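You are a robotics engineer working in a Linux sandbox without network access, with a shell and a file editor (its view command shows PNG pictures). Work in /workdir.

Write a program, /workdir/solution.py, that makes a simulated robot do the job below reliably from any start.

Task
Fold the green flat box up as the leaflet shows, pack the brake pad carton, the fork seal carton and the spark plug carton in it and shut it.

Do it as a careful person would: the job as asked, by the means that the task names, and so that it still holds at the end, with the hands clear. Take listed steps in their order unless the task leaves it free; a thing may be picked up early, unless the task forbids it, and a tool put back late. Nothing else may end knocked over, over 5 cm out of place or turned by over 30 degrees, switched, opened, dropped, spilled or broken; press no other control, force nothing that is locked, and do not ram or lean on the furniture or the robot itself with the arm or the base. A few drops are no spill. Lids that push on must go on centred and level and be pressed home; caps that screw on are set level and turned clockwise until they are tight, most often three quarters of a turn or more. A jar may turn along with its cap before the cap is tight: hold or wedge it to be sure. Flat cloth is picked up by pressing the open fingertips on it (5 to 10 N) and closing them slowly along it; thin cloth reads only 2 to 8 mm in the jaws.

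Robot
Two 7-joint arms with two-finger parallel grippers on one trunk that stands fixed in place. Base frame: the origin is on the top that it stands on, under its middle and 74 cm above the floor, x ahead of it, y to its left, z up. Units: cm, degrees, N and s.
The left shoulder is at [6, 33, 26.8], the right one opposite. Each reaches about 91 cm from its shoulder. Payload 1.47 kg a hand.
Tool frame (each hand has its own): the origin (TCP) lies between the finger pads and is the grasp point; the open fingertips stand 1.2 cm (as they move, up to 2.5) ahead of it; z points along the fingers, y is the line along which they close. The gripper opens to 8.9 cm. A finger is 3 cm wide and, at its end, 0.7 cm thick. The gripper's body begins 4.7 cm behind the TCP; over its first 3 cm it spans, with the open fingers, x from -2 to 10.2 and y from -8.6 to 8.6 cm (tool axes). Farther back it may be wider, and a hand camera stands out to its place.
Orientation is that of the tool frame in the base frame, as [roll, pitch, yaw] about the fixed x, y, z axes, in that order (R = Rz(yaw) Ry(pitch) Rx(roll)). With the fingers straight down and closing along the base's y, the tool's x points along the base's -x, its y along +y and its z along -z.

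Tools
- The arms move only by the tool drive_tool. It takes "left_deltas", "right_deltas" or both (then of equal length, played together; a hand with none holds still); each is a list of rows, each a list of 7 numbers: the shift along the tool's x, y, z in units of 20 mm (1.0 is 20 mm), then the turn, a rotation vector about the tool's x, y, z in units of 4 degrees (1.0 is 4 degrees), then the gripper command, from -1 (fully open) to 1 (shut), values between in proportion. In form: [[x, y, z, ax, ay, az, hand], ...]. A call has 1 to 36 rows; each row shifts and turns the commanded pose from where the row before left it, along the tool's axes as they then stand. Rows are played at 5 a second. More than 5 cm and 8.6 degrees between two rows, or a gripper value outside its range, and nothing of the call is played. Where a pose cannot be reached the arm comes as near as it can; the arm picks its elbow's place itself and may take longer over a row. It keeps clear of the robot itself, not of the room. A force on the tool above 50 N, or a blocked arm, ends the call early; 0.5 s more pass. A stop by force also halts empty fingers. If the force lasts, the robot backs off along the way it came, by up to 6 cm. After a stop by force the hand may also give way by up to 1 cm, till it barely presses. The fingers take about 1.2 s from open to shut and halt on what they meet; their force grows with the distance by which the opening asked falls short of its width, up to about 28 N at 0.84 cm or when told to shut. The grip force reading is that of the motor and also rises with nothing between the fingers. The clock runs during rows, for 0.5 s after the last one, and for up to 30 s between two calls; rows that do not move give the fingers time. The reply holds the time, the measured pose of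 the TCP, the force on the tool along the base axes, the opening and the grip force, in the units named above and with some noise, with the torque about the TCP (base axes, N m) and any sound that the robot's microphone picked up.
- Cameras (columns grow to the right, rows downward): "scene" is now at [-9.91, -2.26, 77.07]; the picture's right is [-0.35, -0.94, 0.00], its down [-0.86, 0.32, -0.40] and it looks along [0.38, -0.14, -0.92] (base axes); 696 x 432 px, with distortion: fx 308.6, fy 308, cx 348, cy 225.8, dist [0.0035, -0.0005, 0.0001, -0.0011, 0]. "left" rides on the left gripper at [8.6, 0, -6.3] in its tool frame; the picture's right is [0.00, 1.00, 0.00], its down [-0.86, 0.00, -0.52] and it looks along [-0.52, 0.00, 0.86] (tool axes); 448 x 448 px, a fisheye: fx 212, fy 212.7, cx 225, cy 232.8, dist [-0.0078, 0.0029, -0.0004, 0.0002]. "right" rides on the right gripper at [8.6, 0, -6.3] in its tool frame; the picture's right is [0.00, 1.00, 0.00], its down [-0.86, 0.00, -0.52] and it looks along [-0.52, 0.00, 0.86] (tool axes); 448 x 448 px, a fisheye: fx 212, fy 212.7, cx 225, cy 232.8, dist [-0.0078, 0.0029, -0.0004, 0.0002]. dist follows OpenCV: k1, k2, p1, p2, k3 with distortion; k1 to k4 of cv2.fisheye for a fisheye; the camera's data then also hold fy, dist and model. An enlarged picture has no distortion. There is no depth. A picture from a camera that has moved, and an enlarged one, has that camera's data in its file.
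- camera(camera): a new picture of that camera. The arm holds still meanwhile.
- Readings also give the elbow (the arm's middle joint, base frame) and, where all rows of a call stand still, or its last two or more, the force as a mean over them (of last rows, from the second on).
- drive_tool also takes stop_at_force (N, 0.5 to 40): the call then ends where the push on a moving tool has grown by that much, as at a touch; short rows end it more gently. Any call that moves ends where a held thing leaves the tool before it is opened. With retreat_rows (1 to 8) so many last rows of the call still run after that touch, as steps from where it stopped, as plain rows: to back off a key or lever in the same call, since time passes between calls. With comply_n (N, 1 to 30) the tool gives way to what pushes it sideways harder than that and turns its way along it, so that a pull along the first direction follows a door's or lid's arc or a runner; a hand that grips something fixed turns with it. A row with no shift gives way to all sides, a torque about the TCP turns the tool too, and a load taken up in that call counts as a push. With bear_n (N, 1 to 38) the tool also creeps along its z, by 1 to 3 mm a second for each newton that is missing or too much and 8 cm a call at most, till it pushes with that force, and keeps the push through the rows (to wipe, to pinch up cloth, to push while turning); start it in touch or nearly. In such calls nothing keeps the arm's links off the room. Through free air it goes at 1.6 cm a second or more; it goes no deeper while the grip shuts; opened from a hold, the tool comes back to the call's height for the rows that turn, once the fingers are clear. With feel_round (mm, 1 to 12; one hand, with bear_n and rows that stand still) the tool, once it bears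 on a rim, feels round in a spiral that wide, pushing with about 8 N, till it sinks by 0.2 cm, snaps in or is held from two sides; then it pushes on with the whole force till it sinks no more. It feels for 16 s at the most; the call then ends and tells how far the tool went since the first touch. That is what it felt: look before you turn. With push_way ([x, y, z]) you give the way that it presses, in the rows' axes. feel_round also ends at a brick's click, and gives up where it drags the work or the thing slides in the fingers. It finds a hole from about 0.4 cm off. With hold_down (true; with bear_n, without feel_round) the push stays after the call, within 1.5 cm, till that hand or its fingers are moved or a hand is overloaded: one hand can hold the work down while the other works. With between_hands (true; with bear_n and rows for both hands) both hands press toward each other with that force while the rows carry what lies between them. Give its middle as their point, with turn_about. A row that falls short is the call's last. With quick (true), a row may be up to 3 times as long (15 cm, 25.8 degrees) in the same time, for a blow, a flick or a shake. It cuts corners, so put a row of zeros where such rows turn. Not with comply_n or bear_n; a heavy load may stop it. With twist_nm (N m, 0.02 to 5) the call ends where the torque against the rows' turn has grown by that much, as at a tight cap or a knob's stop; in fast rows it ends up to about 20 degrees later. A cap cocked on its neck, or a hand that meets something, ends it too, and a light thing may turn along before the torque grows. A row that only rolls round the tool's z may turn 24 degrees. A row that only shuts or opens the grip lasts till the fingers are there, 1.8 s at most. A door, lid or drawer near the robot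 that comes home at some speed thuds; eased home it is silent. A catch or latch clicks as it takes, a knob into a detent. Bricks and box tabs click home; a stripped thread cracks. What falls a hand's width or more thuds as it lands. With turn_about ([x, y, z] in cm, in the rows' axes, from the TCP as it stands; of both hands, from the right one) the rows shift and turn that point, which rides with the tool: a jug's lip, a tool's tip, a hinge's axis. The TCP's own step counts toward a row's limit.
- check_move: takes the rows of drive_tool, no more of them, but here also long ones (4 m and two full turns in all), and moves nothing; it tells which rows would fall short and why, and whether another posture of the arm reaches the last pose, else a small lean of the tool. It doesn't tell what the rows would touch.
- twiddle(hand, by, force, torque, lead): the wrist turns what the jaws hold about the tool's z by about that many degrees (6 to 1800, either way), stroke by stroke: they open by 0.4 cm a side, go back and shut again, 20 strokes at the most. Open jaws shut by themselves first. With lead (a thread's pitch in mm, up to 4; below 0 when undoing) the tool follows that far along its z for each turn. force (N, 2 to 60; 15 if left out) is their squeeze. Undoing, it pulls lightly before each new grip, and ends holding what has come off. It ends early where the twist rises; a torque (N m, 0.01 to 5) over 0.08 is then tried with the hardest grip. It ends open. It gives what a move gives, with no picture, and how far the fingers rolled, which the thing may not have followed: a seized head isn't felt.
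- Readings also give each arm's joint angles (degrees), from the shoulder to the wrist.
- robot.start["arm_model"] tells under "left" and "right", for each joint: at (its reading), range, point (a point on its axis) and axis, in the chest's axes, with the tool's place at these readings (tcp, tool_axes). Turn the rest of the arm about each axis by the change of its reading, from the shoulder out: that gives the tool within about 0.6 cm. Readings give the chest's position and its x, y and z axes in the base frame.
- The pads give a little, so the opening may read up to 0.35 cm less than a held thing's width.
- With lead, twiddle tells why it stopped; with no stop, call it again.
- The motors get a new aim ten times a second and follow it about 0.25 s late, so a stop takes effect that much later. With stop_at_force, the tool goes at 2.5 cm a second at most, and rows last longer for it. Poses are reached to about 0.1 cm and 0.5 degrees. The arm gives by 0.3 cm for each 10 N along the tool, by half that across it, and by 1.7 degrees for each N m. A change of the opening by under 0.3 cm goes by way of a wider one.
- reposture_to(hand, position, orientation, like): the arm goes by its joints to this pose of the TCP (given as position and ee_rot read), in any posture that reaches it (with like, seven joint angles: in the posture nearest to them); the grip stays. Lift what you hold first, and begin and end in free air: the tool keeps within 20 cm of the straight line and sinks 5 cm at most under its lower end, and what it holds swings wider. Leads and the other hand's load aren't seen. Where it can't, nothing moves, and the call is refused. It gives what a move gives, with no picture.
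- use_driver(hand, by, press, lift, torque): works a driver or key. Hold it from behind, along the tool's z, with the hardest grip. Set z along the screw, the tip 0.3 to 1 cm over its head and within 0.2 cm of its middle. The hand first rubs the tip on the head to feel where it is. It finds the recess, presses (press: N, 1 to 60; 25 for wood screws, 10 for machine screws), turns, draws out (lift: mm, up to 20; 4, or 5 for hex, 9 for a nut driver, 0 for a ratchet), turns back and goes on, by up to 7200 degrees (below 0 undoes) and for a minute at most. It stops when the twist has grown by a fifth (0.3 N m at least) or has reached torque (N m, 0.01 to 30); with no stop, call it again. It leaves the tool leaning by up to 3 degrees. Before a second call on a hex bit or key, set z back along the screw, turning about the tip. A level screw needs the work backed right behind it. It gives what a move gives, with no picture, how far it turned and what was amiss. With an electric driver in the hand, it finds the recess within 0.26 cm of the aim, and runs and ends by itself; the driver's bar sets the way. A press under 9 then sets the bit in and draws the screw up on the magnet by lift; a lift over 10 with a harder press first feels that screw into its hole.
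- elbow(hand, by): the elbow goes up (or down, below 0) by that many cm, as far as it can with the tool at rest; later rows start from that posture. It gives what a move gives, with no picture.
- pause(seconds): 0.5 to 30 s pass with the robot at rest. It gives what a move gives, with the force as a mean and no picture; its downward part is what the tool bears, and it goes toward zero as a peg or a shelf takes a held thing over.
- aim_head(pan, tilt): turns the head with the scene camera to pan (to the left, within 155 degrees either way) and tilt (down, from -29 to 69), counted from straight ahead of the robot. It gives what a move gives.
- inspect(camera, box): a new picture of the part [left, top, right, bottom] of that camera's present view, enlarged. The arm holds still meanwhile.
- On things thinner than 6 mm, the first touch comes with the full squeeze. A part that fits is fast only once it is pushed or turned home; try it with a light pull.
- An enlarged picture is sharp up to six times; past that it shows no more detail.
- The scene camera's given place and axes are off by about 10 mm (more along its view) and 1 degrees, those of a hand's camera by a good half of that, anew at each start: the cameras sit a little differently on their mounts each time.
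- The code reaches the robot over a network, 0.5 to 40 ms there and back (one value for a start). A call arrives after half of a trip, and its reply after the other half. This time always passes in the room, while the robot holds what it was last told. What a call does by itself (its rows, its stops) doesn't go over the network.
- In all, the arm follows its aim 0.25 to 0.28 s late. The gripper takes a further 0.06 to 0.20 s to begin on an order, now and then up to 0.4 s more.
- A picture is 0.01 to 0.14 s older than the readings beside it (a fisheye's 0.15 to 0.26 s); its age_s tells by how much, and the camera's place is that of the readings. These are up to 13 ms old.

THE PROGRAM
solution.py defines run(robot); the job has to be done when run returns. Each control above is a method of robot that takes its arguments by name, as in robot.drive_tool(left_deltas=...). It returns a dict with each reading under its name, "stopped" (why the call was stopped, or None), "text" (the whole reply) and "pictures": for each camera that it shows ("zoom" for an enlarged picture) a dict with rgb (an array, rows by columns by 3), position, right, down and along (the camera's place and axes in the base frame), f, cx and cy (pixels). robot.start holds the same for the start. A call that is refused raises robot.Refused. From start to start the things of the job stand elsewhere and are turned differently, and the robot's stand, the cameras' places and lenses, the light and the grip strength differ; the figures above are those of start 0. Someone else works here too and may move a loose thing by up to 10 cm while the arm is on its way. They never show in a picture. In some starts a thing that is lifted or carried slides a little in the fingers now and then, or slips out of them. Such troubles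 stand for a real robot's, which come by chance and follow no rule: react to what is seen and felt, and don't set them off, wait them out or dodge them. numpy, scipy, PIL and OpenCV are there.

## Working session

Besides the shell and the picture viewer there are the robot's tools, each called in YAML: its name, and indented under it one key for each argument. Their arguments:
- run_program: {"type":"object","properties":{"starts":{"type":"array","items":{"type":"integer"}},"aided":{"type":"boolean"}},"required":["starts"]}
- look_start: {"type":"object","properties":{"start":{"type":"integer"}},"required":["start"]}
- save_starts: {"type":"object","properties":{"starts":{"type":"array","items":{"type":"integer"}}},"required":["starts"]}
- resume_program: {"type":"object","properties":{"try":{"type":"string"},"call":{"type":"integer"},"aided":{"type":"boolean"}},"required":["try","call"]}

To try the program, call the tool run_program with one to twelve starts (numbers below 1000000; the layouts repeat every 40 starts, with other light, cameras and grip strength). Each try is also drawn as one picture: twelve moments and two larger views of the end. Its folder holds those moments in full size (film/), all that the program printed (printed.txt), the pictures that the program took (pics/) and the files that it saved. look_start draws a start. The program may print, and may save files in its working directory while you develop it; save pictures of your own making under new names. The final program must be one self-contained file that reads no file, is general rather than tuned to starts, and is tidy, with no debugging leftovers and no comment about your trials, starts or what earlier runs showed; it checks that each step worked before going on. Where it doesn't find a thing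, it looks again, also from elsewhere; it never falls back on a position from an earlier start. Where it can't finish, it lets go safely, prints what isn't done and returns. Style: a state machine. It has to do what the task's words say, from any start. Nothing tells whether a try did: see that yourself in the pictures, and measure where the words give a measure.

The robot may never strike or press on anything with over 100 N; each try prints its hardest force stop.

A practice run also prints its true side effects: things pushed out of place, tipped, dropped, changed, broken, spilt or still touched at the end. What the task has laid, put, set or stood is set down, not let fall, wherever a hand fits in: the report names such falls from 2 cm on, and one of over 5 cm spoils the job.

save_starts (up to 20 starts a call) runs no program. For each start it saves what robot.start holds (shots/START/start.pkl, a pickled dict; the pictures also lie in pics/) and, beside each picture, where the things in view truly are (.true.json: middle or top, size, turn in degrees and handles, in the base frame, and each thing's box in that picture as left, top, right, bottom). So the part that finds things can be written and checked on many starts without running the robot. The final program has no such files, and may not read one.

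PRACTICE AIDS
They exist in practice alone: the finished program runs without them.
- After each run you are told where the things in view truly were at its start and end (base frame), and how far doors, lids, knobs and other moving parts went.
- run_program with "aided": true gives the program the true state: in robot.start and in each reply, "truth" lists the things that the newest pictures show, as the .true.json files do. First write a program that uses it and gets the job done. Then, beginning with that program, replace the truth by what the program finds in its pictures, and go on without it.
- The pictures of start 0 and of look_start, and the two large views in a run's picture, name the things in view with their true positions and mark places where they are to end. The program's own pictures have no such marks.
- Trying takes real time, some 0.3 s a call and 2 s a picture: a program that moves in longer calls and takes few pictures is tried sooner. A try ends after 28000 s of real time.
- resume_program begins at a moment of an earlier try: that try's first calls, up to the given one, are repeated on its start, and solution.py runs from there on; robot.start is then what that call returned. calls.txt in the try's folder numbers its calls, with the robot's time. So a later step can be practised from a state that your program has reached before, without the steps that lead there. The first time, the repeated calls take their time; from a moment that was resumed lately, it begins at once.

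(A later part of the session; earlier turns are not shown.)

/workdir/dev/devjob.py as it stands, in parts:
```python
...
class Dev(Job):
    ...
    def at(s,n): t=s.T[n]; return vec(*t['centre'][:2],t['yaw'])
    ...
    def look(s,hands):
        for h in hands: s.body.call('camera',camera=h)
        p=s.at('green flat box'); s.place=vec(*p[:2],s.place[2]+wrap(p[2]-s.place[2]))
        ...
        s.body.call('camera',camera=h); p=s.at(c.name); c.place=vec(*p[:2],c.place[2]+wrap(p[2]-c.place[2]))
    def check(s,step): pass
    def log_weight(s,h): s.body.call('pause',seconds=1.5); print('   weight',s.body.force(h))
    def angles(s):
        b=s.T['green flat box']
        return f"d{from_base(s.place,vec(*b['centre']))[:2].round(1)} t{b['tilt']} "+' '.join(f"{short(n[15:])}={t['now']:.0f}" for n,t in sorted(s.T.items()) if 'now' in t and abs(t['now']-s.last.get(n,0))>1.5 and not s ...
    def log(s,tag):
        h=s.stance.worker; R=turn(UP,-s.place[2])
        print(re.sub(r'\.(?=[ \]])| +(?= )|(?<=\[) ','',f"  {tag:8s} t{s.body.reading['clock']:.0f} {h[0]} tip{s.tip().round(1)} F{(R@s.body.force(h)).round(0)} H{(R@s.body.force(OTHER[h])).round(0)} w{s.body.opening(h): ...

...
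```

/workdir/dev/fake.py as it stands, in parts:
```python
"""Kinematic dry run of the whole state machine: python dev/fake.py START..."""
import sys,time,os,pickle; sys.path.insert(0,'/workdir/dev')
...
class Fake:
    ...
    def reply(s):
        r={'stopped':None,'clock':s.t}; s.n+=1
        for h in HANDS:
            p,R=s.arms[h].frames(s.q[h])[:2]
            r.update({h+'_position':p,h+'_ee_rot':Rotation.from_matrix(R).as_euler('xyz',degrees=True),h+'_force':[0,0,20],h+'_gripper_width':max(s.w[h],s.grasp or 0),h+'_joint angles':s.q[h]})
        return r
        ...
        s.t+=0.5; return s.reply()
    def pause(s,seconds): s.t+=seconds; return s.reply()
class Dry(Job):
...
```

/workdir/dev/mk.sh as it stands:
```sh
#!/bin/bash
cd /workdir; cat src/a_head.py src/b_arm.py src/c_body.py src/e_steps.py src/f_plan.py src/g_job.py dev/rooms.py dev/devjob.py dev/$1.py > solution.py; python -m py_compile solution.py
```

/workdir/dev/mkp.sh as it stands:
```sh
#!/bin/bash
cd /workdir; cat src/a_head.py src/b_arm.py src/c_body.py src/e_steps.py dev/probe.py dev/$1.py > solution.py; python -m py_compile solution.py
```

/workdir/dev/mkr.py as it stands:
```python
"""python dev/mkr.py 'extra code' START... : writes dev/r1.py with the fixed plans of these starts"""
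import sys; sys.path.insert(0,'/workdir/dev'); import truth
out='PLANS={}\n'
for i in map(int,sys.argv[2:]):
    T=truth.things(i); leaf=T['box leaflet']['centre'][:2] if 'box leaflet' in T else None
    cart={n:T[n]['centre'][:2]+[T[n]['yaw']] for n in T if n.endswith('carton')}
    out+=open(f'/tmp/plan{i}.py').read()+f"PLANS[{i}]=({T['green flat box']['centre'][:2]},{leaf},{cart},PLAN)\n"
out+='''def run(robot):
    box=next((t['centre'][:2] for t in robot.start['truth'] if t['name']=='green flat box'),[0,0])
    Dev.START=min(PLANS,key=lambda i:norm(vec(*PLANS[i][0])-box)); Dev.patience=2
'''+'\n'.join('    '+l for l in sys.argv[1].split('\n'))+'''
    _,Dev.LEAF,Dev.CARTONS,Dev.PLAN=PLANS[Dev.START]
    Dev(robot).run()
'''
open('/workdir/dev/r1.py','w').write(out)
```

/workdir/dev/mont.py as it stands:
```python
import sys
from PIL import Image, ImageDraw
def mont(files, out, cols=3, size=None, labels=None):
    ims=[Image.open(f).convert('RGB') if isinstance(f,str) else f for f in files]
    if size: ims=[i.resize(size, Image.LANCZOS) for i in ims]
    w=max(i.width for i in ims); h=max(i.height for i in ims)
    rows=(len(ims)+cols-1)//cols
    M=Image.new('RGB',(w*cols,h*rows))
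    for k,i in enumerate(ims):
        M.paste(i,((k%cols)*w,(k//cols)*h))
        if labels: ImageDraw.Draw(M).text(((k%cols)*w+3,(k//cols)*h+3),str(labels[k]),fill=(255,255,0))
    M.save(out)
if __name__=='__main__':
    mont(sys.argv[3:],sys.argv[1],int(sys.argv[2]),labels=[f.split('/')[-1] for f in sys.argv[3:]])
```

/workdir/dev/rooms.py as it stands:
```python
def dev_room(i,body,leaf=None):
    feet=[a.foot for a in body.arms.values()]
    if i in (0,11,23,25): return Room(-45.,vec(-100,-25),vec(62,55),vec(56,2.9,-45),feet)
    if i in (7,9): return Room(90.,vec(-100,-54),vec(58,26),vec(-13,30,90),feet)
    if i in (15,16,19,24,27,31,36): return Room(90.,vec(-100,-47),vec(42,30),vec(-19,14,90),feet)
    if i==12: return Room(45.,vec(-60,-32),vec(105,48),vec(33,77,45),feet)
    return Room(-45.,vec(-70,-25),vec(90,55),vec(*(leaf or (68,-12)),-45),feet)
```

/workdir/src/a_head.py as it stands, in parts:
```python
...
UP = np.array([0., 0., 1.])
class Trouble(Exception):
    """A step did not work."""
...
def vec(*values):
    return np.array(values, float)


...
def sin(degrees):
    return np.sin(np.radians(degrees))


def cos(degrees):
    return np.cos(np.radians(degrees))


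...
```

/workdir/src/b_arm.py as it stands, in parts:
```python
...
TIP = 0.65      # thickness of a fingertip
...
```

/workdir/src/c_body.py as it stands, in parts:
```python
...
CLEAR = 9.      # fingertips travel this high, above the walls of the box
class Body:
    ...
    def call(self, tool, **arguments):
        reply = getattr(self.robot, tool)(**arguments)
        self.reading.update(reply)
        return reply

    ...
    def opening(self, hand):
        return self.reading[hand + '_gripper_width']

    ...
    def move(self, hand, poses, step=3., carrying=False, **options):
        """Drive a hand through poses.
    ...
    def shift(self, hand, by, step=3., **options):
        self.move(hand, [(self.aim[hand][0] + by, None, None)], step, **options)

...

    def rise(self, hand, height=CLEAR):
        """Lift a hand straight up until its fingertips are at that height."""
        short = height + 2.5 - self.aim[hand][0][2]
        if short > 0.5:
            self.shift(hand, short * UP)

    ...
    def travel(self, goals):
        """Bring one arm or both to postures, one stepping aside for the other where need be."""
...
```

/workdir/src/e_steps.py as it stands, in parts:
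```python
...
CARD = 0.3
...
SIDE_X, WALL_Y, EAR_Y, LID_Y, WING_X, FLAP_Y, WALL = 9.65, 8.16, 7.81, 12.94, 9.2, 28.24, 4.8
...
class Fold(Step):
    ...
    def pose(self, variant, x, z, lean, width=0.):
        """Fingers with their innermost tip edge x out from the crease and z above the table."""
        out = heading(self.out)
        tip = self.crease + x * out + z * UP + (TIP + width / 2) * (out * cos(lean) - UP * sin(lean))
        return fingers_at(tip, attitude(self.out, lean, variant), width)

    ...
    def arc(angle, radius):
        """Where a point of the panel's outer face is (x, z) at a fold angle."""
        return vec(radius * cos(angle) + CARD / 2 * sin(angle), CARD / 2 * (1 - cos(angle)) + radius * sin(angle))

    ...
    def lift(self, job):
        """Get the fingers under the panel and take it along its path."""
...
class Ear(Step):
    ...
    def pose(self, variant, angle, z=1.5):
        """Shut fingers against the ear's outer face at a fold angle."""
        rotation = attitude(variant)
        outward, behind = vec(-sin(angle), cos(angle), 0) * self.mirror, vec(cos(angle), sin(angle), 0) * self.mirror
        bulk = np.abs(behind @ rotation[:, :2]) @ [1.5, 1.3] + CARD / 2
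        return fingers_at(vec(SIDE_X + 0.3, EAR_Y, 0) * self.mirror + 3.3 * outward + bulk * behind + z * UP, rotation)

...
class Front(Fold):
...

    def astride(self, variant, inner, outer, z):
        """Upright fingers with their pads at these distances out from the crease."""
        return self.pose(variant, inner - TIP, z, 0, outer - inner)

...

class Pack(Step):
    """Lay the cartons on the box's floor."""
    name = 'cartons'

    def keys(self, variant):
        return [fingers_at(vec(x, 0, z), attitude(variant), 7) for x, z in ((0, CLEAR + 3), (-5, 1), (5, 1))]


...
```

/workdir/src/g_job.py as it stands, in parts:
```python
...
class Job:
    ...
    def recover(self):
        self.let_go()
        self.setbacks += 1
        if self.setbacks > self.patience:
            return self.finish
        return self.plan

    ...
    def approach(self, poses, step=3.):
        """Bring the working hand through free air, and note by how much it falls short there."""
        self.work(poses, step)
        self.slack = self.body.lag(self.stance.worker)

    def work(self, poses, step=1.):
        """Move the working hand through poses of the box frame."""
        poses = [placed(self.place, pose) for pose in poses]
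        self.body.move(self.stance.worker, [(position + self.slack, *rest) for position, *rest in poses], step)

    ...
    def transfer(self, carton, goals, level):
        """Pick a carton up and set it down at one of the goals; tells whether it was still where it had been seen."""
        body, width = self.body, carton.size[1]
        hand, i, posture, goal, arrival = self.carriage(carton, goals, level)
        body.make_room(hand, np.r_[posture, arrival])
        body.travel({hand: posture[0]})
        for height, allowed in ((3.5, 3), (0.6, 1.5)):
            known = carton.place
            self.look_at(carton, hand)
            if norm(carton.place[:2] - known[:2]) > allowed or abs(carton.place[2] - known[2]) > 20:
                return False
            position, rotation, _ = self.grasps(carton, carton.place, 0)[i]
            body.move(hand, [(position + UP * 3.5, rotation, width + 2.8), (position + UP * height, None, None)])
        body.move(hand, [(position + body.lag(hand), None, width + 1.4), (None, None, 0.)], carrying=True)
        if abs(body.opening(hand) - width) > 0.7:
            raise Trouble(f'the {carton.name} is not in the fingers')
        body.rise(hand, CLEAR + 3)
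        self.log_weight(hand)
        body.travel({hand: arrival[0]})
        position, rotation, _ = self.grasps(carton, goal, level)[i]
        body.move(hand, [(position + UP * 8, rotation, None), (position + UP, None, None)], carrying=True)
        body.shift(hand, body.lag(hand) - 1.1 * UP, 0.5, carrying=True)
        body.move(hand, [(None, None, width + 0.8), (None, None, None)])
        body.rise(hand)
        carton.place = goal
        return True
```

View /workdir/runs/051_start8/film.png

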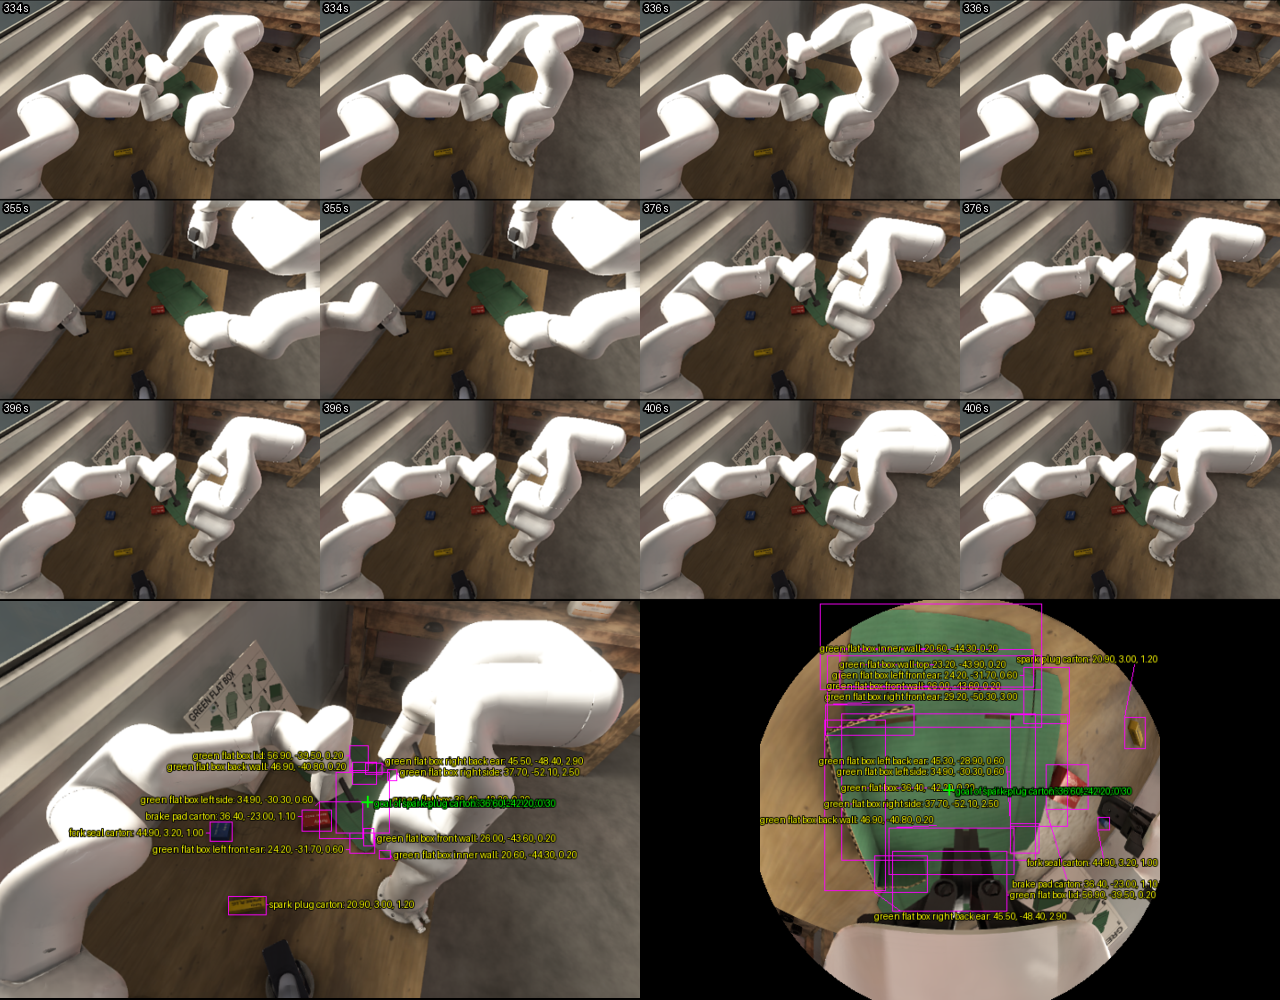

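```bash
cd /workdir; ls runs | tail -30 | tr '\n' ' '; grep -n "weight\|STOP\|clear_way" runs/04[0-7]_start*/printed.txt runs/038*/printed.txt| cut -c1-170 | head -70; python dev/mont.py view/m.png 2 runs/051_start8/pics/258_left.png runs/051_start8/pics/260_left.png
```

```text
036_start8 037_start8 038_start8 039_start8 040_start0 040_start11 040_start8 041_start0 041_start8 042_start11 042_start8 043_start0 043_start25 043_start40 043_start65 044_start48 044_start8 045_start8 046_start8 047_start48 047_start8 048_start0 048_start40 048_start80 049_start8 050_start0 050_start120 050_start40 050_start80 051_start8 runs/040_start0/printed.txt:3:   STOP stopped in row 5 (right hand): the force on the tool passed its limit at 50 N (the readings are from after the
runs/040_start0/printed.txt:27:   STOP stopped in row 3 (right hand): the force on the tool passed its limit at 50 N (the readings are from after the
runs/040_start0/printed.txt:51:   STOP stopped in row 5 (right hand): the force on the tool passed its limit at 50 N (the readings are from after the
runs/040_start0/printed.txt:76:   STOP stopped in row 4 (right hand): the force on the tool passed its limit at 50 N (the readings are from after the
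runs/040_start0/printed.txt:100:   STOP stopped in row 3 (right hand): the force on the tool passed its limit at 50 N (the readings are from after the
runs/040_start0/printed.txt:124:   STOP stopped in row 5 (right hand): the force on the tool passed its limit at 50 N (the readings are from after the
runs/040_start0/printed.txt:151:   STOP stopped in row 3 (right hand): the force on the tool passed its limit at 50 N (the readings are from after the
runs/040_start0/printed.txt:175:   STOP stopped in row 4 (right hand): the force on the tool passed its limit at 50 N (the readings are from after the
runs/040_start0/printed.txt:199:   STOP stopped in row 5 (right hand): the force on the tool passed its limit at 50 N (the readings are from after the
runs/040_start0/printed.txt:224:   STOP stopped in row 4 (right hand): the force on the tool passed its limit at 50 N (the readings are from after the
runs/040_start11/printed.txt:4:   STOP stopped in row 6 (right hand): the force on the tool passed its limit at 50 N (the readings are from after the
runs/040_start11/printed.txt:31:   STOP stopped in row 5 (right hand): the force on the tool passed its limit at 50 N (the readings are from after the
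runs/040_start11/printed.txt:56:   STOP stopped in row 3 (right hand): the force on the tool passed its limit at 50 N (the readings are from after the
runs/040_start8/printed.txt:3:   STOP stopped in row 3 (right hand): the force on the tool passed its limit at 50 N (the readings are from after the
runs/040_start8/printed.txt:28:   STOP stopped in row 3 (right hand): the force on the tool passed its limit at 50 N (the readings are from after the
runs/041_start0/printed.txt:1:   STOP row 4 (right hand): the force on the tool passed its limit at 50 N (t
runs/041_start8/printed.txt:9:   STOP row 1 (right hand): the force on the tool passed its limit at 50 N (t
runs/041_start8/printed.txt:10:   STOP row 20 (right hand): the force on the tool passed its limit at 50 N (
runs/041_start8/printed.txt:11:   STOP row 10 (right hand): the force on the tool passed its limit at 50 N (
runs/041_start8/printed.txt:12:   STOP row 4 (right hand): the force on the tool passed its limit at 50 N (t
runs/041_start8/printed.txt:13:   STOP row 5 (right hand): the force on the tool passed its limit at 50 N (t
runs/042_start11/printed.txt:1:t0 #0 == clear_way left side [ 32.  -32.4 -69. ]
runs/042_start11/printed.txt:2:   weight [ 1.   0.2 -0.8]
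runs/042_start11/printed.txt:3:clear_way: the arms find no free way
runs/042_start11/printed.txt:4:t21 #10 == clear_way left side [ 32.  -32.4 -69. ]
runs/042_start11/printed.txt:5:   weight [-0.9  0.1 -0.3]
runs/042_start11/printed.txt:6:clear_way: the arms find no free way
runs/042_start11/printed.txt:7:t38 #19 == clear_way left side [ 32.  -32.4 -69. ]
runs/042_start11/printed.txt:8:   weight [-0.1  0.1 -0.7]
runs/042_start11/printed.txt:9:clear_way: the arms find no free way
runs/042_start8/printed.txt:1:t0 #0 == clear_way right side [ 45.3 -57.2 -42. ]
runs/042_start8/printed.txt:2:   weight [ 0.2 -0.1  0. ]
runs/042_start8/printed.txt:3:t26 #14 == clear_way right side [ 45.3 -57.2 -42. ]
runs/042_start8/printed.txt:4:   weight [-0.2  0.  -0.5]
runs/042_start8/printed.txt:5:t46 #27 == clear_way right side [ 45.3 -57.2 -42. ]
runs/042_start8/printed.txt:6:   weight [ 0.4 -0.6 -0.8]
runs/042_start8/printed.txt:32:   STOP row 2 (right hand): the force on the tool passed its limit at 50 N (the re
runs/043_start40/printed.txt:19:   STOP row 1 (left hand): the force on the tool passed its limit at 50 N (the rea
runs/043_start65/printed.txt:6:   STOP row 2 (right hand): the force on the tool passed its limit at 50 N (the re
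runs/044_start48/printed.txt:1:t0 #0 == clear_way right side [ 45.3 -57.2 -42. ]
runs/044_start48/printed.txt:2:   weight [ 0.1 -0.3  0.2]
runs/044_start48/printed.txt:3:t26 #14 == clear_way right side [ 45.3 -57.2 -42. ]
runs/044_start48/printed.txt:4:   weight [ 0.5 -0.9 -0.2]
runs/044_start48/printed.txt:5:t45 #27 == clear_way right side [ 45.3 -57.2 -42. ]
runs/044_start48/printed.txt:6:   weight [-0.2 -0.5 -1.4]
runs/044_start48/printed.txt:48:   STOP row 3 (right hand): the force on the tool passed its limit at 50 N (the re
runs/044_start48/printed.txt:51:   STOP row 3 (right hand): the force on the tool passed its limit at 50 N (the re
runs/044_start8/printed.txt:1:t0 #0 == clear_way right side [ 45.3 -57.2 -42. ]
runs/044_start8/printed.txt:2:   weight [-0.2 -0.1 -0.4]
runs/044_start8/printed.txt:3:t24 #14 == clear_way right side [ 45.3 -57.2 -42. ]
runs/044_start8/printed.txt:4:   weight [-0.6 -1.  -0.4]
runs/044_start8/printed.txt:5:t43 #27 == clear_way right side [ 45.3 -57.2 -42. ]
runs/044_start8/printed.txt:6:   weight [ 0.3  0.6 -0.8]
runs/046_start8/printed.txt:2:   STOP row 3 (left hand): the force on the tool passed its limit at 57 N (the rea
runs/046_start8/printed.txt:6:   STOP ft hand): the force on the tool passed its limit at 55 N (the readings are
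runs/047_start48/printed.txt:1:t0 #0 == clear_way right side [ 45.3 -57.2 -42. ]
runs/047_start48/printed.txt:2:   weight [0.7 0.9 0.1]
runs/047_start48/printed.txt:3:t24 #14 == clear_way right side [ 45.3 -57.2 -42. ]
runs/047_start48/printed.txt:4:   weight [-0.2  0.   0.4]
runs/047_start48/printed.txt:5:t44 #27 == clear_way right side [ 45.3 -57.2 -42. ]
runs/047_start48/printed.txt:6:   weight [ 0.3 -0.9 -1.2]
runs/047_start48/printed.txt:87:   STOP row 3 (right hand): the held thing left the tool; the commanded pose is no
runs/047_start8/printed.txt:1:t0 #0 == clear_way right side [ 45.3 -57.2 -42. ]
runs/047_start8/printed.txt:2:t10 #5 == clear_way right side [ 45.3 -57.2 -42. ]
runs/047_start8/printed.txt:3:   weight [-0.5 -0.1 -0.2]
runs/047_start8/printed.txt:4:t31 #19 == clear_way right side [ 45.3 -57.2 -42. ]
runs/047_start8/printed.txt:5:   weight [ 0.8  0.9 -0.6]
runs/047_start8/printed.txt:6:t52 #32 == clear_way right side [ 45.3 -57.2 -42. ]
runs/047_start8/printed.txt:7:   STOP row 4 (left hand): the held thing left the tool; the commanded pose is now
runs/047_start8/printed.txt:8:   weight [ 0.  -0.1 -0.1]
```

View /workdir/view/m.png

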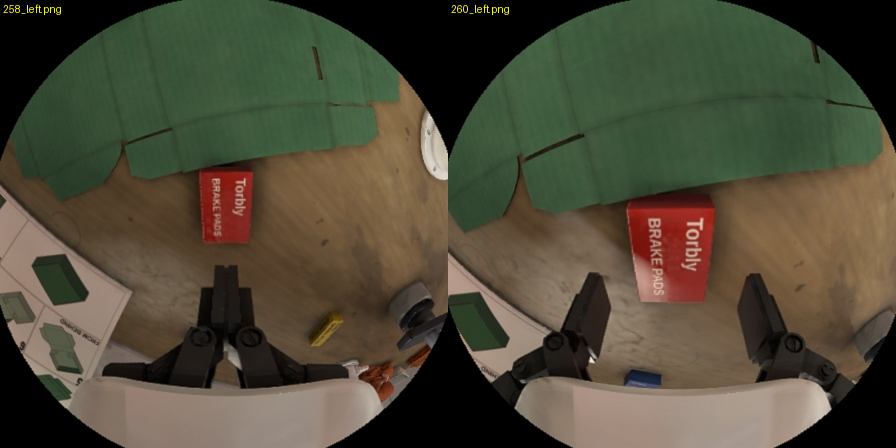

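```bash
cd /workdir; grep -l "IW=[1-9]\|inner" runs/*/printed.txt | tr '\n' ' '; for f in $(grep -l "WT=[1-9][0-9]" runs/*/printed.txt); do echo; echo $f; grep -n "WT=[1-9]" $f | cut -c1-210 | head -40; done | tail -70
```

```text
runs/007_start8/printed.txt runs/024_start31/printed.txt runs/025_start31/printed.txt runs/046_start8/printed.txt runs/047_start48/printed.txt 17:a 90 F [-2.19  0.9 ] 18.8 tip [-10.13   3.66] ilt 0 FW=4 IW=115 WT=24 
18:      back F [-3.39  2.8 ] 18.6 tip [-13.83   1.05] ilt 0 IW=90 WT=16 
19:a 105 F [-0.38  1.1 ] 18.6 tip [-9.11  3.64] ilt 0 FW=3 IW=122 WT=23 
20:      back F [-3.11  3.3 ] 18.2 tip [-13.81   0.88] ilt 0 IW=95 WT=16 
21:a 120 F [0.07 0.7 ] 17.8 tip [-8.18  3.48] ilt 0 FW=1 IW=72 WT=12 

runs/025_start31/printed.txt
2:under F [-2.71 -0.9 ] 31.8 tip [-17.12  -2.38] ilt 0 IW=3 WT=3 
3:z -1.5 F [-7.89 -5.3 ] 32.5 tip [-17.01  -1.53] ilt 0 IW=7 WT=8 
4:z -0.5 F [-11.11  -8.3 ] 31.8 tip [-17.    -0.63] ilt 0 IW=11 WT=13 
5:z 0.5 F [-0.8 -3.1] 30.7 tip [-16.63   0.46] ilt 0 IW=14 WT=21 
6:   back F [-4.92  2.2 ] 30.8 tip [-17.02  -1.64] ilt 0 IW=4 WT=10 
7:a 30 F [-1.46 -4.2 ] 32.3 tip [-16.22   1.05] ilt 0 IW=13 WT=30 
8:      back F [-6.95  4.  ] 31.0 tip [-17.02  -1.57] ilt 0 IW=2 WT=12 
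9:a 50 F [-2.43 -3.1 ] 30.6 tip [-15.47   1.83] ilt 0 IW=12 WT=46 
10:      back F [-6.63  4.9 ] 30.2 tip [-17.    -1.66] ilt 0 IW=1 WT=21 
11:a 70 F [-2.2 -3.3] 30.2 tip [-14.58   2.49] ilt 0 IW=11 WT=62 
12:      back F [-5.15  2.9 ] 29.2 tip [-17.02  -1.73] ilt 0 BW=-1 IW=1 WT=30 
13:a 90 F [-4.02 -1.6 ] 30.0 tip [-13.69   2.58] ilt 0 BW=-1 IW=10 WT=76 
14:      back F [-6.19  3.1 ] 29.3 tip [-17.02  -1.72] ilt 0 BW=-1 IW=1 WT=38 
15:a 110 F [-4.08  2.2 ] 30.3 tip [-12.7    2.61] ilt 0 BW=-1 IW=8 WT=96 
16:      back F [-4.67  3.2 ] 29.4 tip [-17.01  -1.78] ilt 0 BW=-1 IW=1 WT=49 
17:   10s F [-5.71  3.4 ] 29.0 tip [-17.01  -1.79] ilt 0 IW=1 WT=49 
18:a 130 F [-11.31  10.  ] 29.3 tip [-12.69   2.44] ilt 0 IW=7 WT=98 
19:      back F [-5.03  3.6 ] 29.1 tip [-17.41  -1.73] ilt 0 IW=1 WT=54 
20:a 150 F [-11.87  11.3 ] 29.1 tip [-12.84   1.75] ilt 0 BW=-1 IW=4 WT=100 
21:      back F [-5.6  3.2] 29.1 tip [-18.25  -1.8 ] ilt 0 BW=-1 IW=1 WT=56 
22:   20s F [-5.45  2.8 ] 30.0 tip [-18.15  -1.82] ilt 0 BW=-1 IW=1 WT=56 

runs/047_start48/printed.txt
55:  held     t362 r tip[ 6.48 -6.02  1.62] F[ 3. -7. -1.] H[-3.  4. 10.] w0.0 | [40.0, -38.5, 0.2] -84 t0 IW=1 LS=82 RBE=-6 RFE=29 RS=94 WT=1
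56:  left     t364 r tip[  7.71 -10.91   8.96] F[ 0.4 -0.2 -0.2] H[-2.  4. 10.] w0.0 | [39.9, -38.6, 0.2] -84 t0 IW=1 LS=82 RBE=-6 RFE=13 RS=84 WT=1
59:  held     t388 r tip[6.59 6.34 1.59] F[-1.4 -0.7 -0.4] H[-2. -1. 10.] w0.0 | [39.8, -38.5, 0.2] -83 t0 IW=1 LS=82 RBE=142 RFE=13 RS=82 WT=1
60:  left     t390 r tip[ 7.81 11.28  9.27] F[ 0.7 -0.7  0.2] H[-3.  1. 10.] w0.0 | [39.8, -38.5, 0.2] -83 t0 IW=1 LS=82 RBE=82 RFE=13 RS=82 WT=1
63:  held     t427 l tip[-6.52 -6.2   1.58] F[ 0.7 -0.3  0.2] H[ 1. -2.  9.] w0.01 | [36.4, -24.1, 0.2] -142 t0 IW=1 LFE=144 LS=80 RBE=82 RFE=13 RS=82 WT=1
64:  left     t429 l tip[ -7.69 -11.29   9.13] F[-0.4 -0.6 -0.5] H[ 1. -1. 11.] w0.01 | [36.4, -24.1, 0.2] -142 t0 IW=1 LFE=83 LS=78 RBE=82 RFE=13 RS=82 WT=1
66:  held     t450 r tip[-6.51  5.91  1.63] F[-0.3  0.3  0.4] H[-1. -1.  8.] w0.01 | [36.4, -24.1, 0.2] -142 t0 IW=1 LBE=143 LFE=83 LS=81 RBE=82 RFE=13 RS=82 WT=1
67:  left     t452 r tip[-7.58 10.95  9.2 ] F[-0.3  0.3  0.2] H[-2. -0.  8.] w0.01 | [36.4, -24.1, 0.2] -142 t0 IW=1 LBE=82 LFE=83 LS=80 RBE=82 RFE=13 RS=82 WT=1
69:  in       t473 r tip[  0.08 -18.86  -0.01] F[ 0.5  0.9 -0.2] H[ 0.  4. 14.] w0.01 | [36.3, -24.1, 0.2] -142 t0 IW=1 LBE=82 LFE=83 LS=80 RBE=82 RFE=13 RS=82 WT=1
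70:  edge     t475 r tip[  0.03 -18.75  -0.01] F[ 0.7 -9.7  2.3] H[-0.  4. 12.] w0.01 | [36.3, -24.1, 0.2] -142 t0 IW=1 LBE=82 LFE=83 LS=80 RBE=82 RFE=13 RS=82 WT=1
71:  prised   t479 r tip[  0.13 -16.6    5.66] F[ 1.8 -5.7  1.2] H[ 1.  4. 13.] w0.01 | [36.4, -24.1, 0.2] -142 t0 FW=25 IW=13 LBE=82 LFE=83 LS=80 RBE=82 RFE=36 RS=51 WT=14
73:  felt 55 2.9 t487 r tip[ -0.21 -14.46   7.04] F[ 0.5 -4.7  1.8] H[-0.  5. 13.] w0.01 | [36.4, -24.1, 0.2] -142 t0 FW=36 IW=12 LBE=82 LFE=83 LS=80 RBE=82 RFE=47 RS=52 WT=22
74:  lifted   t490 r tip[-0.11 -4.88  6.53] F[-1.3 -1.5  5.6] H[ 1.  4. 13.] w0.01 | [36.4, -24.1, 0.2] -142 t0 FW=95 IW=14 LBE=82 LFE=118 LS=78 RBE=82 RFE=114 RS=75 WT=48
75:  -3.2 -3.2 6.6 t491 r tip[-0.06 -5.01  6.59] F[-0.1 -1.8  3.9] H[ 1.  4. 14.] w0.01 | [36.4, -24.1, 0.2] -142 t0 FW=95 IW=12 LBE=82 LFE=115 LS=78 RBE=82 RFE=112 RS=76 WT=50
76:  -3.2 1.8 6.6 t493 r tip[-0.16 -7.46  6.6 ] F[-1.7  0.2  3.6] H[ 0.  5. 13.] w5.04 | [36.4, -24.1, 0.2] -142 t0 FW=93 IW=10 LBE=82 LFE=105 LS=78 RBE=82 RFE=106 RS=77 WT=48
77:  -3.2 1.8 5.4 t494 r tip[-0.31 -7.32  5.6 ] F[-1.5  2.   6.7] H[ 0.  4. 14.] w5.14 | [36.4, -24.1, 0.2] -142 t0 FW=93 IW=11 LBE=82 LFE=107 LS=79 RBE=82 RFE=107 RS=79 WT=53
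78:  -3.2 1.8 4.2 t495 r tip[-0.27 -7.27  4.4 ] F[-2.4  0.6  5.5] H[ 0.  4. 14.] w5.25 | [36.4, -24.1, 0.2] -142 t0 FW=87 IW=12 LBE=82 LFE=101 LS=83 RBE=82 RFE=96 RS=85 WT=69
79:  -3.2 0.3 4.0 t496 r tip[-0.2  -6.7   4.12] F[-0.2 -1.   6. ] H[ 1.  4. 14.] w3.83 | [36.4, -24.1, 0.2] -142 t0 FW=91 IW=9 LBE=82 LFE=103 LS=84 RBE=82 RFE=98 RS=86 WT=68
80:  -3.2 0.3 2.6 t498 r tip[-0.3  -6.92  2.87] F[ 0.  -5.3  9.1] H[-0.  4. 14.] w3.97 | [36.4, -24.1, 0.2] -142 t0 FW=91 IW=6 LBE=82 LFE=98 LS=84 RBE=82 RFE=94 RS=86 WT=63
81:  -3.2 0.3 1.2 t500 r tip[-0.34 -7.02  1.52] F[-2.  -6.7 10. ] H[-1.  3. 14.] w4.11 | [36.4, -24.1, 0.2] -142 t0 FW=90 IW=10 LBE=82 LFE=98 LS=87 RBE=82 RFE=95 RS=88 WT=77
82:  -2.4 0.3 1.2 t501 r tip[-0.33 -7.33  1.4 ] F[-0.7 -3.2  9.8] H[ 1.  3. 14.] w3.56 | [36.4, -24.1, 0.2] -142 t0 FW=89 IW=9 LBE=82 LFE=95 LS=88 RBE=82 RFE=93 RS=88 WT=84
83:  -1.6 0.3 1.2 t502 r tip[-0.32 -7.54  1.36] F[-3.  -0.7  8.6] H[ 1.  3. 13.] w3.34 | [36.4, -24.1, 0.2] -142 t0 FW=88 IW=8 LBE=82 LFE=93 LS=89 RBE=82 RFE=91 RS=89 WT=88
84:  -0.9 0.2 1.2 t503 r tip[-0.33 -7.78  1.33] F[-3.7  2.6  6.6] H[ 1.  3. 13.] w3.34 | [36.4, -24.1, 0.2] -142 t0 FW=85 IW=8 LBE=82 LFE=89 LS=89 RBE=82 RFE=89 RS=89 WT=91
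85:  -0.35 -0.35 1.2 t508 r tip[-0.31 -7.81  1.31] F[-2.9  0.1  6.8] H[ 1.  4. 14.] w3.35 | [36.3, -24.1, 0.2] -142 t0 FW=85 IW=8 LBE=82 LFE=89 LS=89 RBE=82 RFE=89 RS=89 WT=92
86:  pinched  t512 r tip[-0.31 -7.81  1.31] F[-2.5  0.7  8.1] H[-0.  2. 14.] w3.35 | [36.3, -24.1, 0.2] -142 t0 FW=85 IW=8 LBE=82 LFE=89 LS=89 RBE=82 RFE=89 RS=89 WT=92
88:  opened   t525 r tip[-0.32 -8.3   1.26] F[0.4 2.3 8.6] H[-1.  5. 14.] w3.6 | [36.3, -24.1, 0.2] -142 t0 FW=81 IW=8 LBE=82 LFE=89 LS=90 RBE=81 RFE=89 RS=90 WT=95
89:  left     t526 r tip[-0.2  -8.59  8.89] F[-0.3 -0.2 -1. ] H[-1.  5. 14.] w3.11 | [36.3, -24.1, 0.2] -142 t0 FW=51 IW=2 LBE=82 LFE=83 LS=83 RBE=81 RFE=82 RS=84 WT=54
91:  in       t557 r tip[-13.86  22.21   0.19] F[-0.8 -0.2  2.2] H[ 3. -2. 16.] w0.0 | [36.2, -23.9, 0.2] -142 t0 FW=50 IW=2 LBE=82 LFE=83 LS=83 RBE=81 RFE=82 RS=83 WT=54
92:  let go   t563 r tip[-16.21  22.25   0.46] F[ 0.1 -0.3  0.2] H[ 4. -1. 15.] w0.0 | [36.2, -23.9, 0.2] -142 t0 FW=50 IW=2 LBE=82 LFE=83 LS=83 RBE=81 RFE=82 RS=83 WT=54
93:  felt 55 0.1 t570 r tip[-11.75  22.24   2.16] F[-0.8  0.3 -0.6] H[ 3. -1. 14.] w0.0 | [36.2, -23.9, 0.2] -142 t0 FW=50 IW=2 LBE=82 LFE=83 LS=83 RBE=81 RFE=81 RS=83 WT=54
94:  in       t577 r tip[-13.92  22.08  -0.01] F[-2.2 -0.2  0.5] H[ 3. -1. 15.] w0.0 | [36.2, -23.9, 0.2] -142 t0 FW=50 IW=2 LBE=82 LFE=83 LS=83 RBE=81 RFE=81 RS=83 WT=54
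95:  edge     t579 r tip[-13.83  22.11   0.02] F[-8.4  0.1  0.2] H[ 3. -2. 14.] w0.0 | [36.2, -23.9, 0.2] -142 t0 FW=50 IW=2 LBE=82 LFE=83 LS=83 RBE=81 RFE=81 RS=83 WT=54
96:  prised   t583 r tip[-8.54 22.19  1.82] F[-0.4  0.  -0.2] H[ 6. -1. 15.] w0.0 | [36.1, -24.0, 0.2] -142 t0 FW=50 IW=2 LBE=82 LFE=83 LS=83 RBE=81 RFE=81 RS=83 WT=54
97:  let go   t585 r tip[-16.47  22.13   2.01] F[-0.3 -0.  -1.2] H[ 5. -3. 15.] w0.0 | [36.1, -24.0, 0.2] -142 t0 FW=50 IW=2 LBE=82 LFE=83 LS=83 RBE=81 RFE=81 RS=83 WT=54
98:  felt 55 0.2 t592 r tip[-11.7   22.26   1.92] F[ 0.2 -0.1 -0.2] H[ 5. -2. 15.] w0.0 | [36.1, -24.0, 0.2] -142 t0 FW=50 IW=2 LBE=82 LFE=83 LS=83 RBE=81 RFE=81 RS=83 WT=54
99:  in       t598 r tip[-13.98  22.17  -0.01] F[-0.5 -1.6  2.3] H[ 5. -2. 15.] w0.0 | [36.1, -24.0, 0.2] -142 t0 FW=50 IW=2 LBE=82 LFE=83 LS=83 RBE=81 RFE=81 RS=83 WT=54
100:  edge     t601 r tip[-13.56  22.17   0.06] F[-9.6  0.9  0.2] H[ 5. -1. 13.] w0.0 | [36.1, -24.0, 0.2] -142 t0 FW=50 IW=2 LBE=82 LFE=83 LS=83 RBE=81 RFE=81 RS=83 WT=54
101:  prised   t605 r tip[-12.98  22.21   2.18] F[-11.4   0.7   1.5] H[ 6. -1. 15.] w0.0 | [36.0, -24.1, 0.2] -142 t0 FW=50 IW=2 LBE=82 LFE=83 LLW=34 LS=83 RBE=81 RFE=81 RS=83 WT=54
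102:  let go   t606 r tip[-15.61  22.25   1.86] F[ 0.2 -0.   0.8] H[ 6. -0. 14.] w0.0 | [36.0, -24.1, 0.2] -142 t0 FW=50 IW=2 LBE=82 LFE=83 LLW=12 LS=83 RBE=81 RFE=81 RS=83 WT=54
103:  felt 55 5.0 t612 r tip[-12.2   21.9    2.47] F[-5.9 -1.4  0.5] H[ 6. -0. 14.] w0.0 | [36.1, -24.1, 0.2] -142 t0 FW=50 IW=2 LBE=82 LFE=83 LLW=51 LS=83 RBE=81 RFE=81 RS=83 WT=54
```

```bash
cd /workdir; python - <<'E'
s=open('src/e_steps.py').read()
a=s.index("    def astride(self, variant, inner"); b=s.index("class Pack(Step)")
s=s[:a]+'''    def rolling(self, variant, angle, lean, gap=None):
        """The inner finger's pad on the inner wall; the outer finger stands off the front wall by the gap, or is shut."""
        x, z = vec(-0.68, WALL) + self.arc(angle, 3.5)
        width = 0. if gap is None else (CARD / 2 + gap - x) / cos(lean)
        return self.pose(variant, x - TIP * cos(lean), z + TIP * sin(lean), lean, width)

    def keys(self, variant):
        return super().keys(variant) + [self.rolling(variant, 188, 32, 0.6), self.rolling(variant, 270, 0, 0)]

    def perform(self, job):
        body, hand, variant = job.body, job.stance.worker, job.stance.variant
        self.lift(job)
        for attempt in range(3):
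            if attempt:
                job.approach([self.pose(variant, 7, CLEAR + 2, 18), self.pose(variant, 7, 6.2, 18)])
                for x, z in ((0, 6.2), (-2.5, 6)):
                    job.work([self.pose(variant, x, z, 18)], 1)
                    job.log(f'again {x}')
            for angle, lean in ((175, 25), (190, 32), (200, 28)):
                job.work([self.rolling(variant, angle, lean)], 0.6)
                job.log(f'shut {angle}')
            for angle, lean, gap in ((200, 28, 0.5), (208, 20, 0), (218, 10, -0.1), (228, 0, -0.2), (238, 0, -0.2),
                                     (248, 0, -0.2), (258, 0, -0.3), (270, 0, -0.3)):
                job.work([self.rolling(variant, angle, lean, gap)], 1.5)
                job.log(f'open {angle}')
            body.move(hand, [(None, None, 0.)], carrying=True)
            body.call('pause', seconds=2)
            job.log('pinched')
            body.move(hand, [(None, None, 2.5)])
            job.log('opened')
            body.rise(hand, CLEAR + 2)
            job.log('left')
            body.call('camera', camera=hand)
            if job.latched():
                return
        raise SystemExit('front failed')


'''+s[b:]
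open('src/e_steps.py','w').write(s)

s=open('src/c_body.py').read()
s=s.replace('''    def rise(self, hand, height=CLEAR):''','''    def rise(self, hand, height=CLEAR, **options):''').replace("self.shift(hand, short * UP)","self.shift(hand, short * UP, **options)")
open('src/c_body.py','w').write(s)

s=open('src/g_job.py').read()
s=s.replace('''        body.rise(hand, CLEAR + 3)
        self.log_weight(hand)
        body.travel({hand: arrival[0]})
''','''        body.rise(hand, CLEAR + 3, carrying=True)
        body.travel({hand: arrival[0]})
        if body.opening(hand) < width - 0.7:
            raise Trouble(f'the {carton.name} has slipped out')
''')
s=s.replace('''        self.setbacks += 1
''','''        self.setbacks += 1
        self.look_round()
''')
open('src/g_job.py','w').write(s)
s=open('dev/devjob.py').read()
s=s.replace("    def check(s,step): pass\n","""    def check(s,step): pass
    def latched(s): return s.T['green flat box inner wall']['now']>75
    def look_round(s):
        s.look(('scene','left','right'))
        for c in s.cartons: c.place=s.at(c.name)
""")
open('dev/devjob.py','w').write(s)
s=open('dev/fake.py').read()
s=s.replace("    def check(s,step): pass\n","    def check(s,step): pass\n    def latched(s): return True\n    def look_round(s): pass\n").replace("    def pause(s,seconds)","    def camera(s,camera): return s.reply()\n    def pause(s,seconds)")
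open('dev/fake.py','w').write(s)
E
export OMP_NUM_THREADS=1 OPENBLAS_NUM_THREADS=1; ls /tmp/chart* /tmp/plan*; timeout 500 python dev/fake.py 8
```

```text
/tmp/chart11.pkl
/tmp/chart8.pkl
/tmp/plan11.py
/tmp/plan31.py
/tmp/plan8.py
start 8 [ 45. -57. -42.] chart 0s: f[45.  3.] s[21.  3.] b[33. 15.] ->[ 36. -42. -42.]. RS. ->[ 36. -42. -82.] LS. RFE. RBE. ->[  36.  -24. -142.] LFE. LBE. FW. LLW. RLW. LF C L. | done 12 robot 547s calls 245 cpu 19s [('fold FW', 'right', -1.5, 9.7, 0.0, 22)]
```

```bash
cd /workdir; python dev/mkr.py "Dev.patience=4" 8; dev/mk.sh r1
```

```text
(no output)
```

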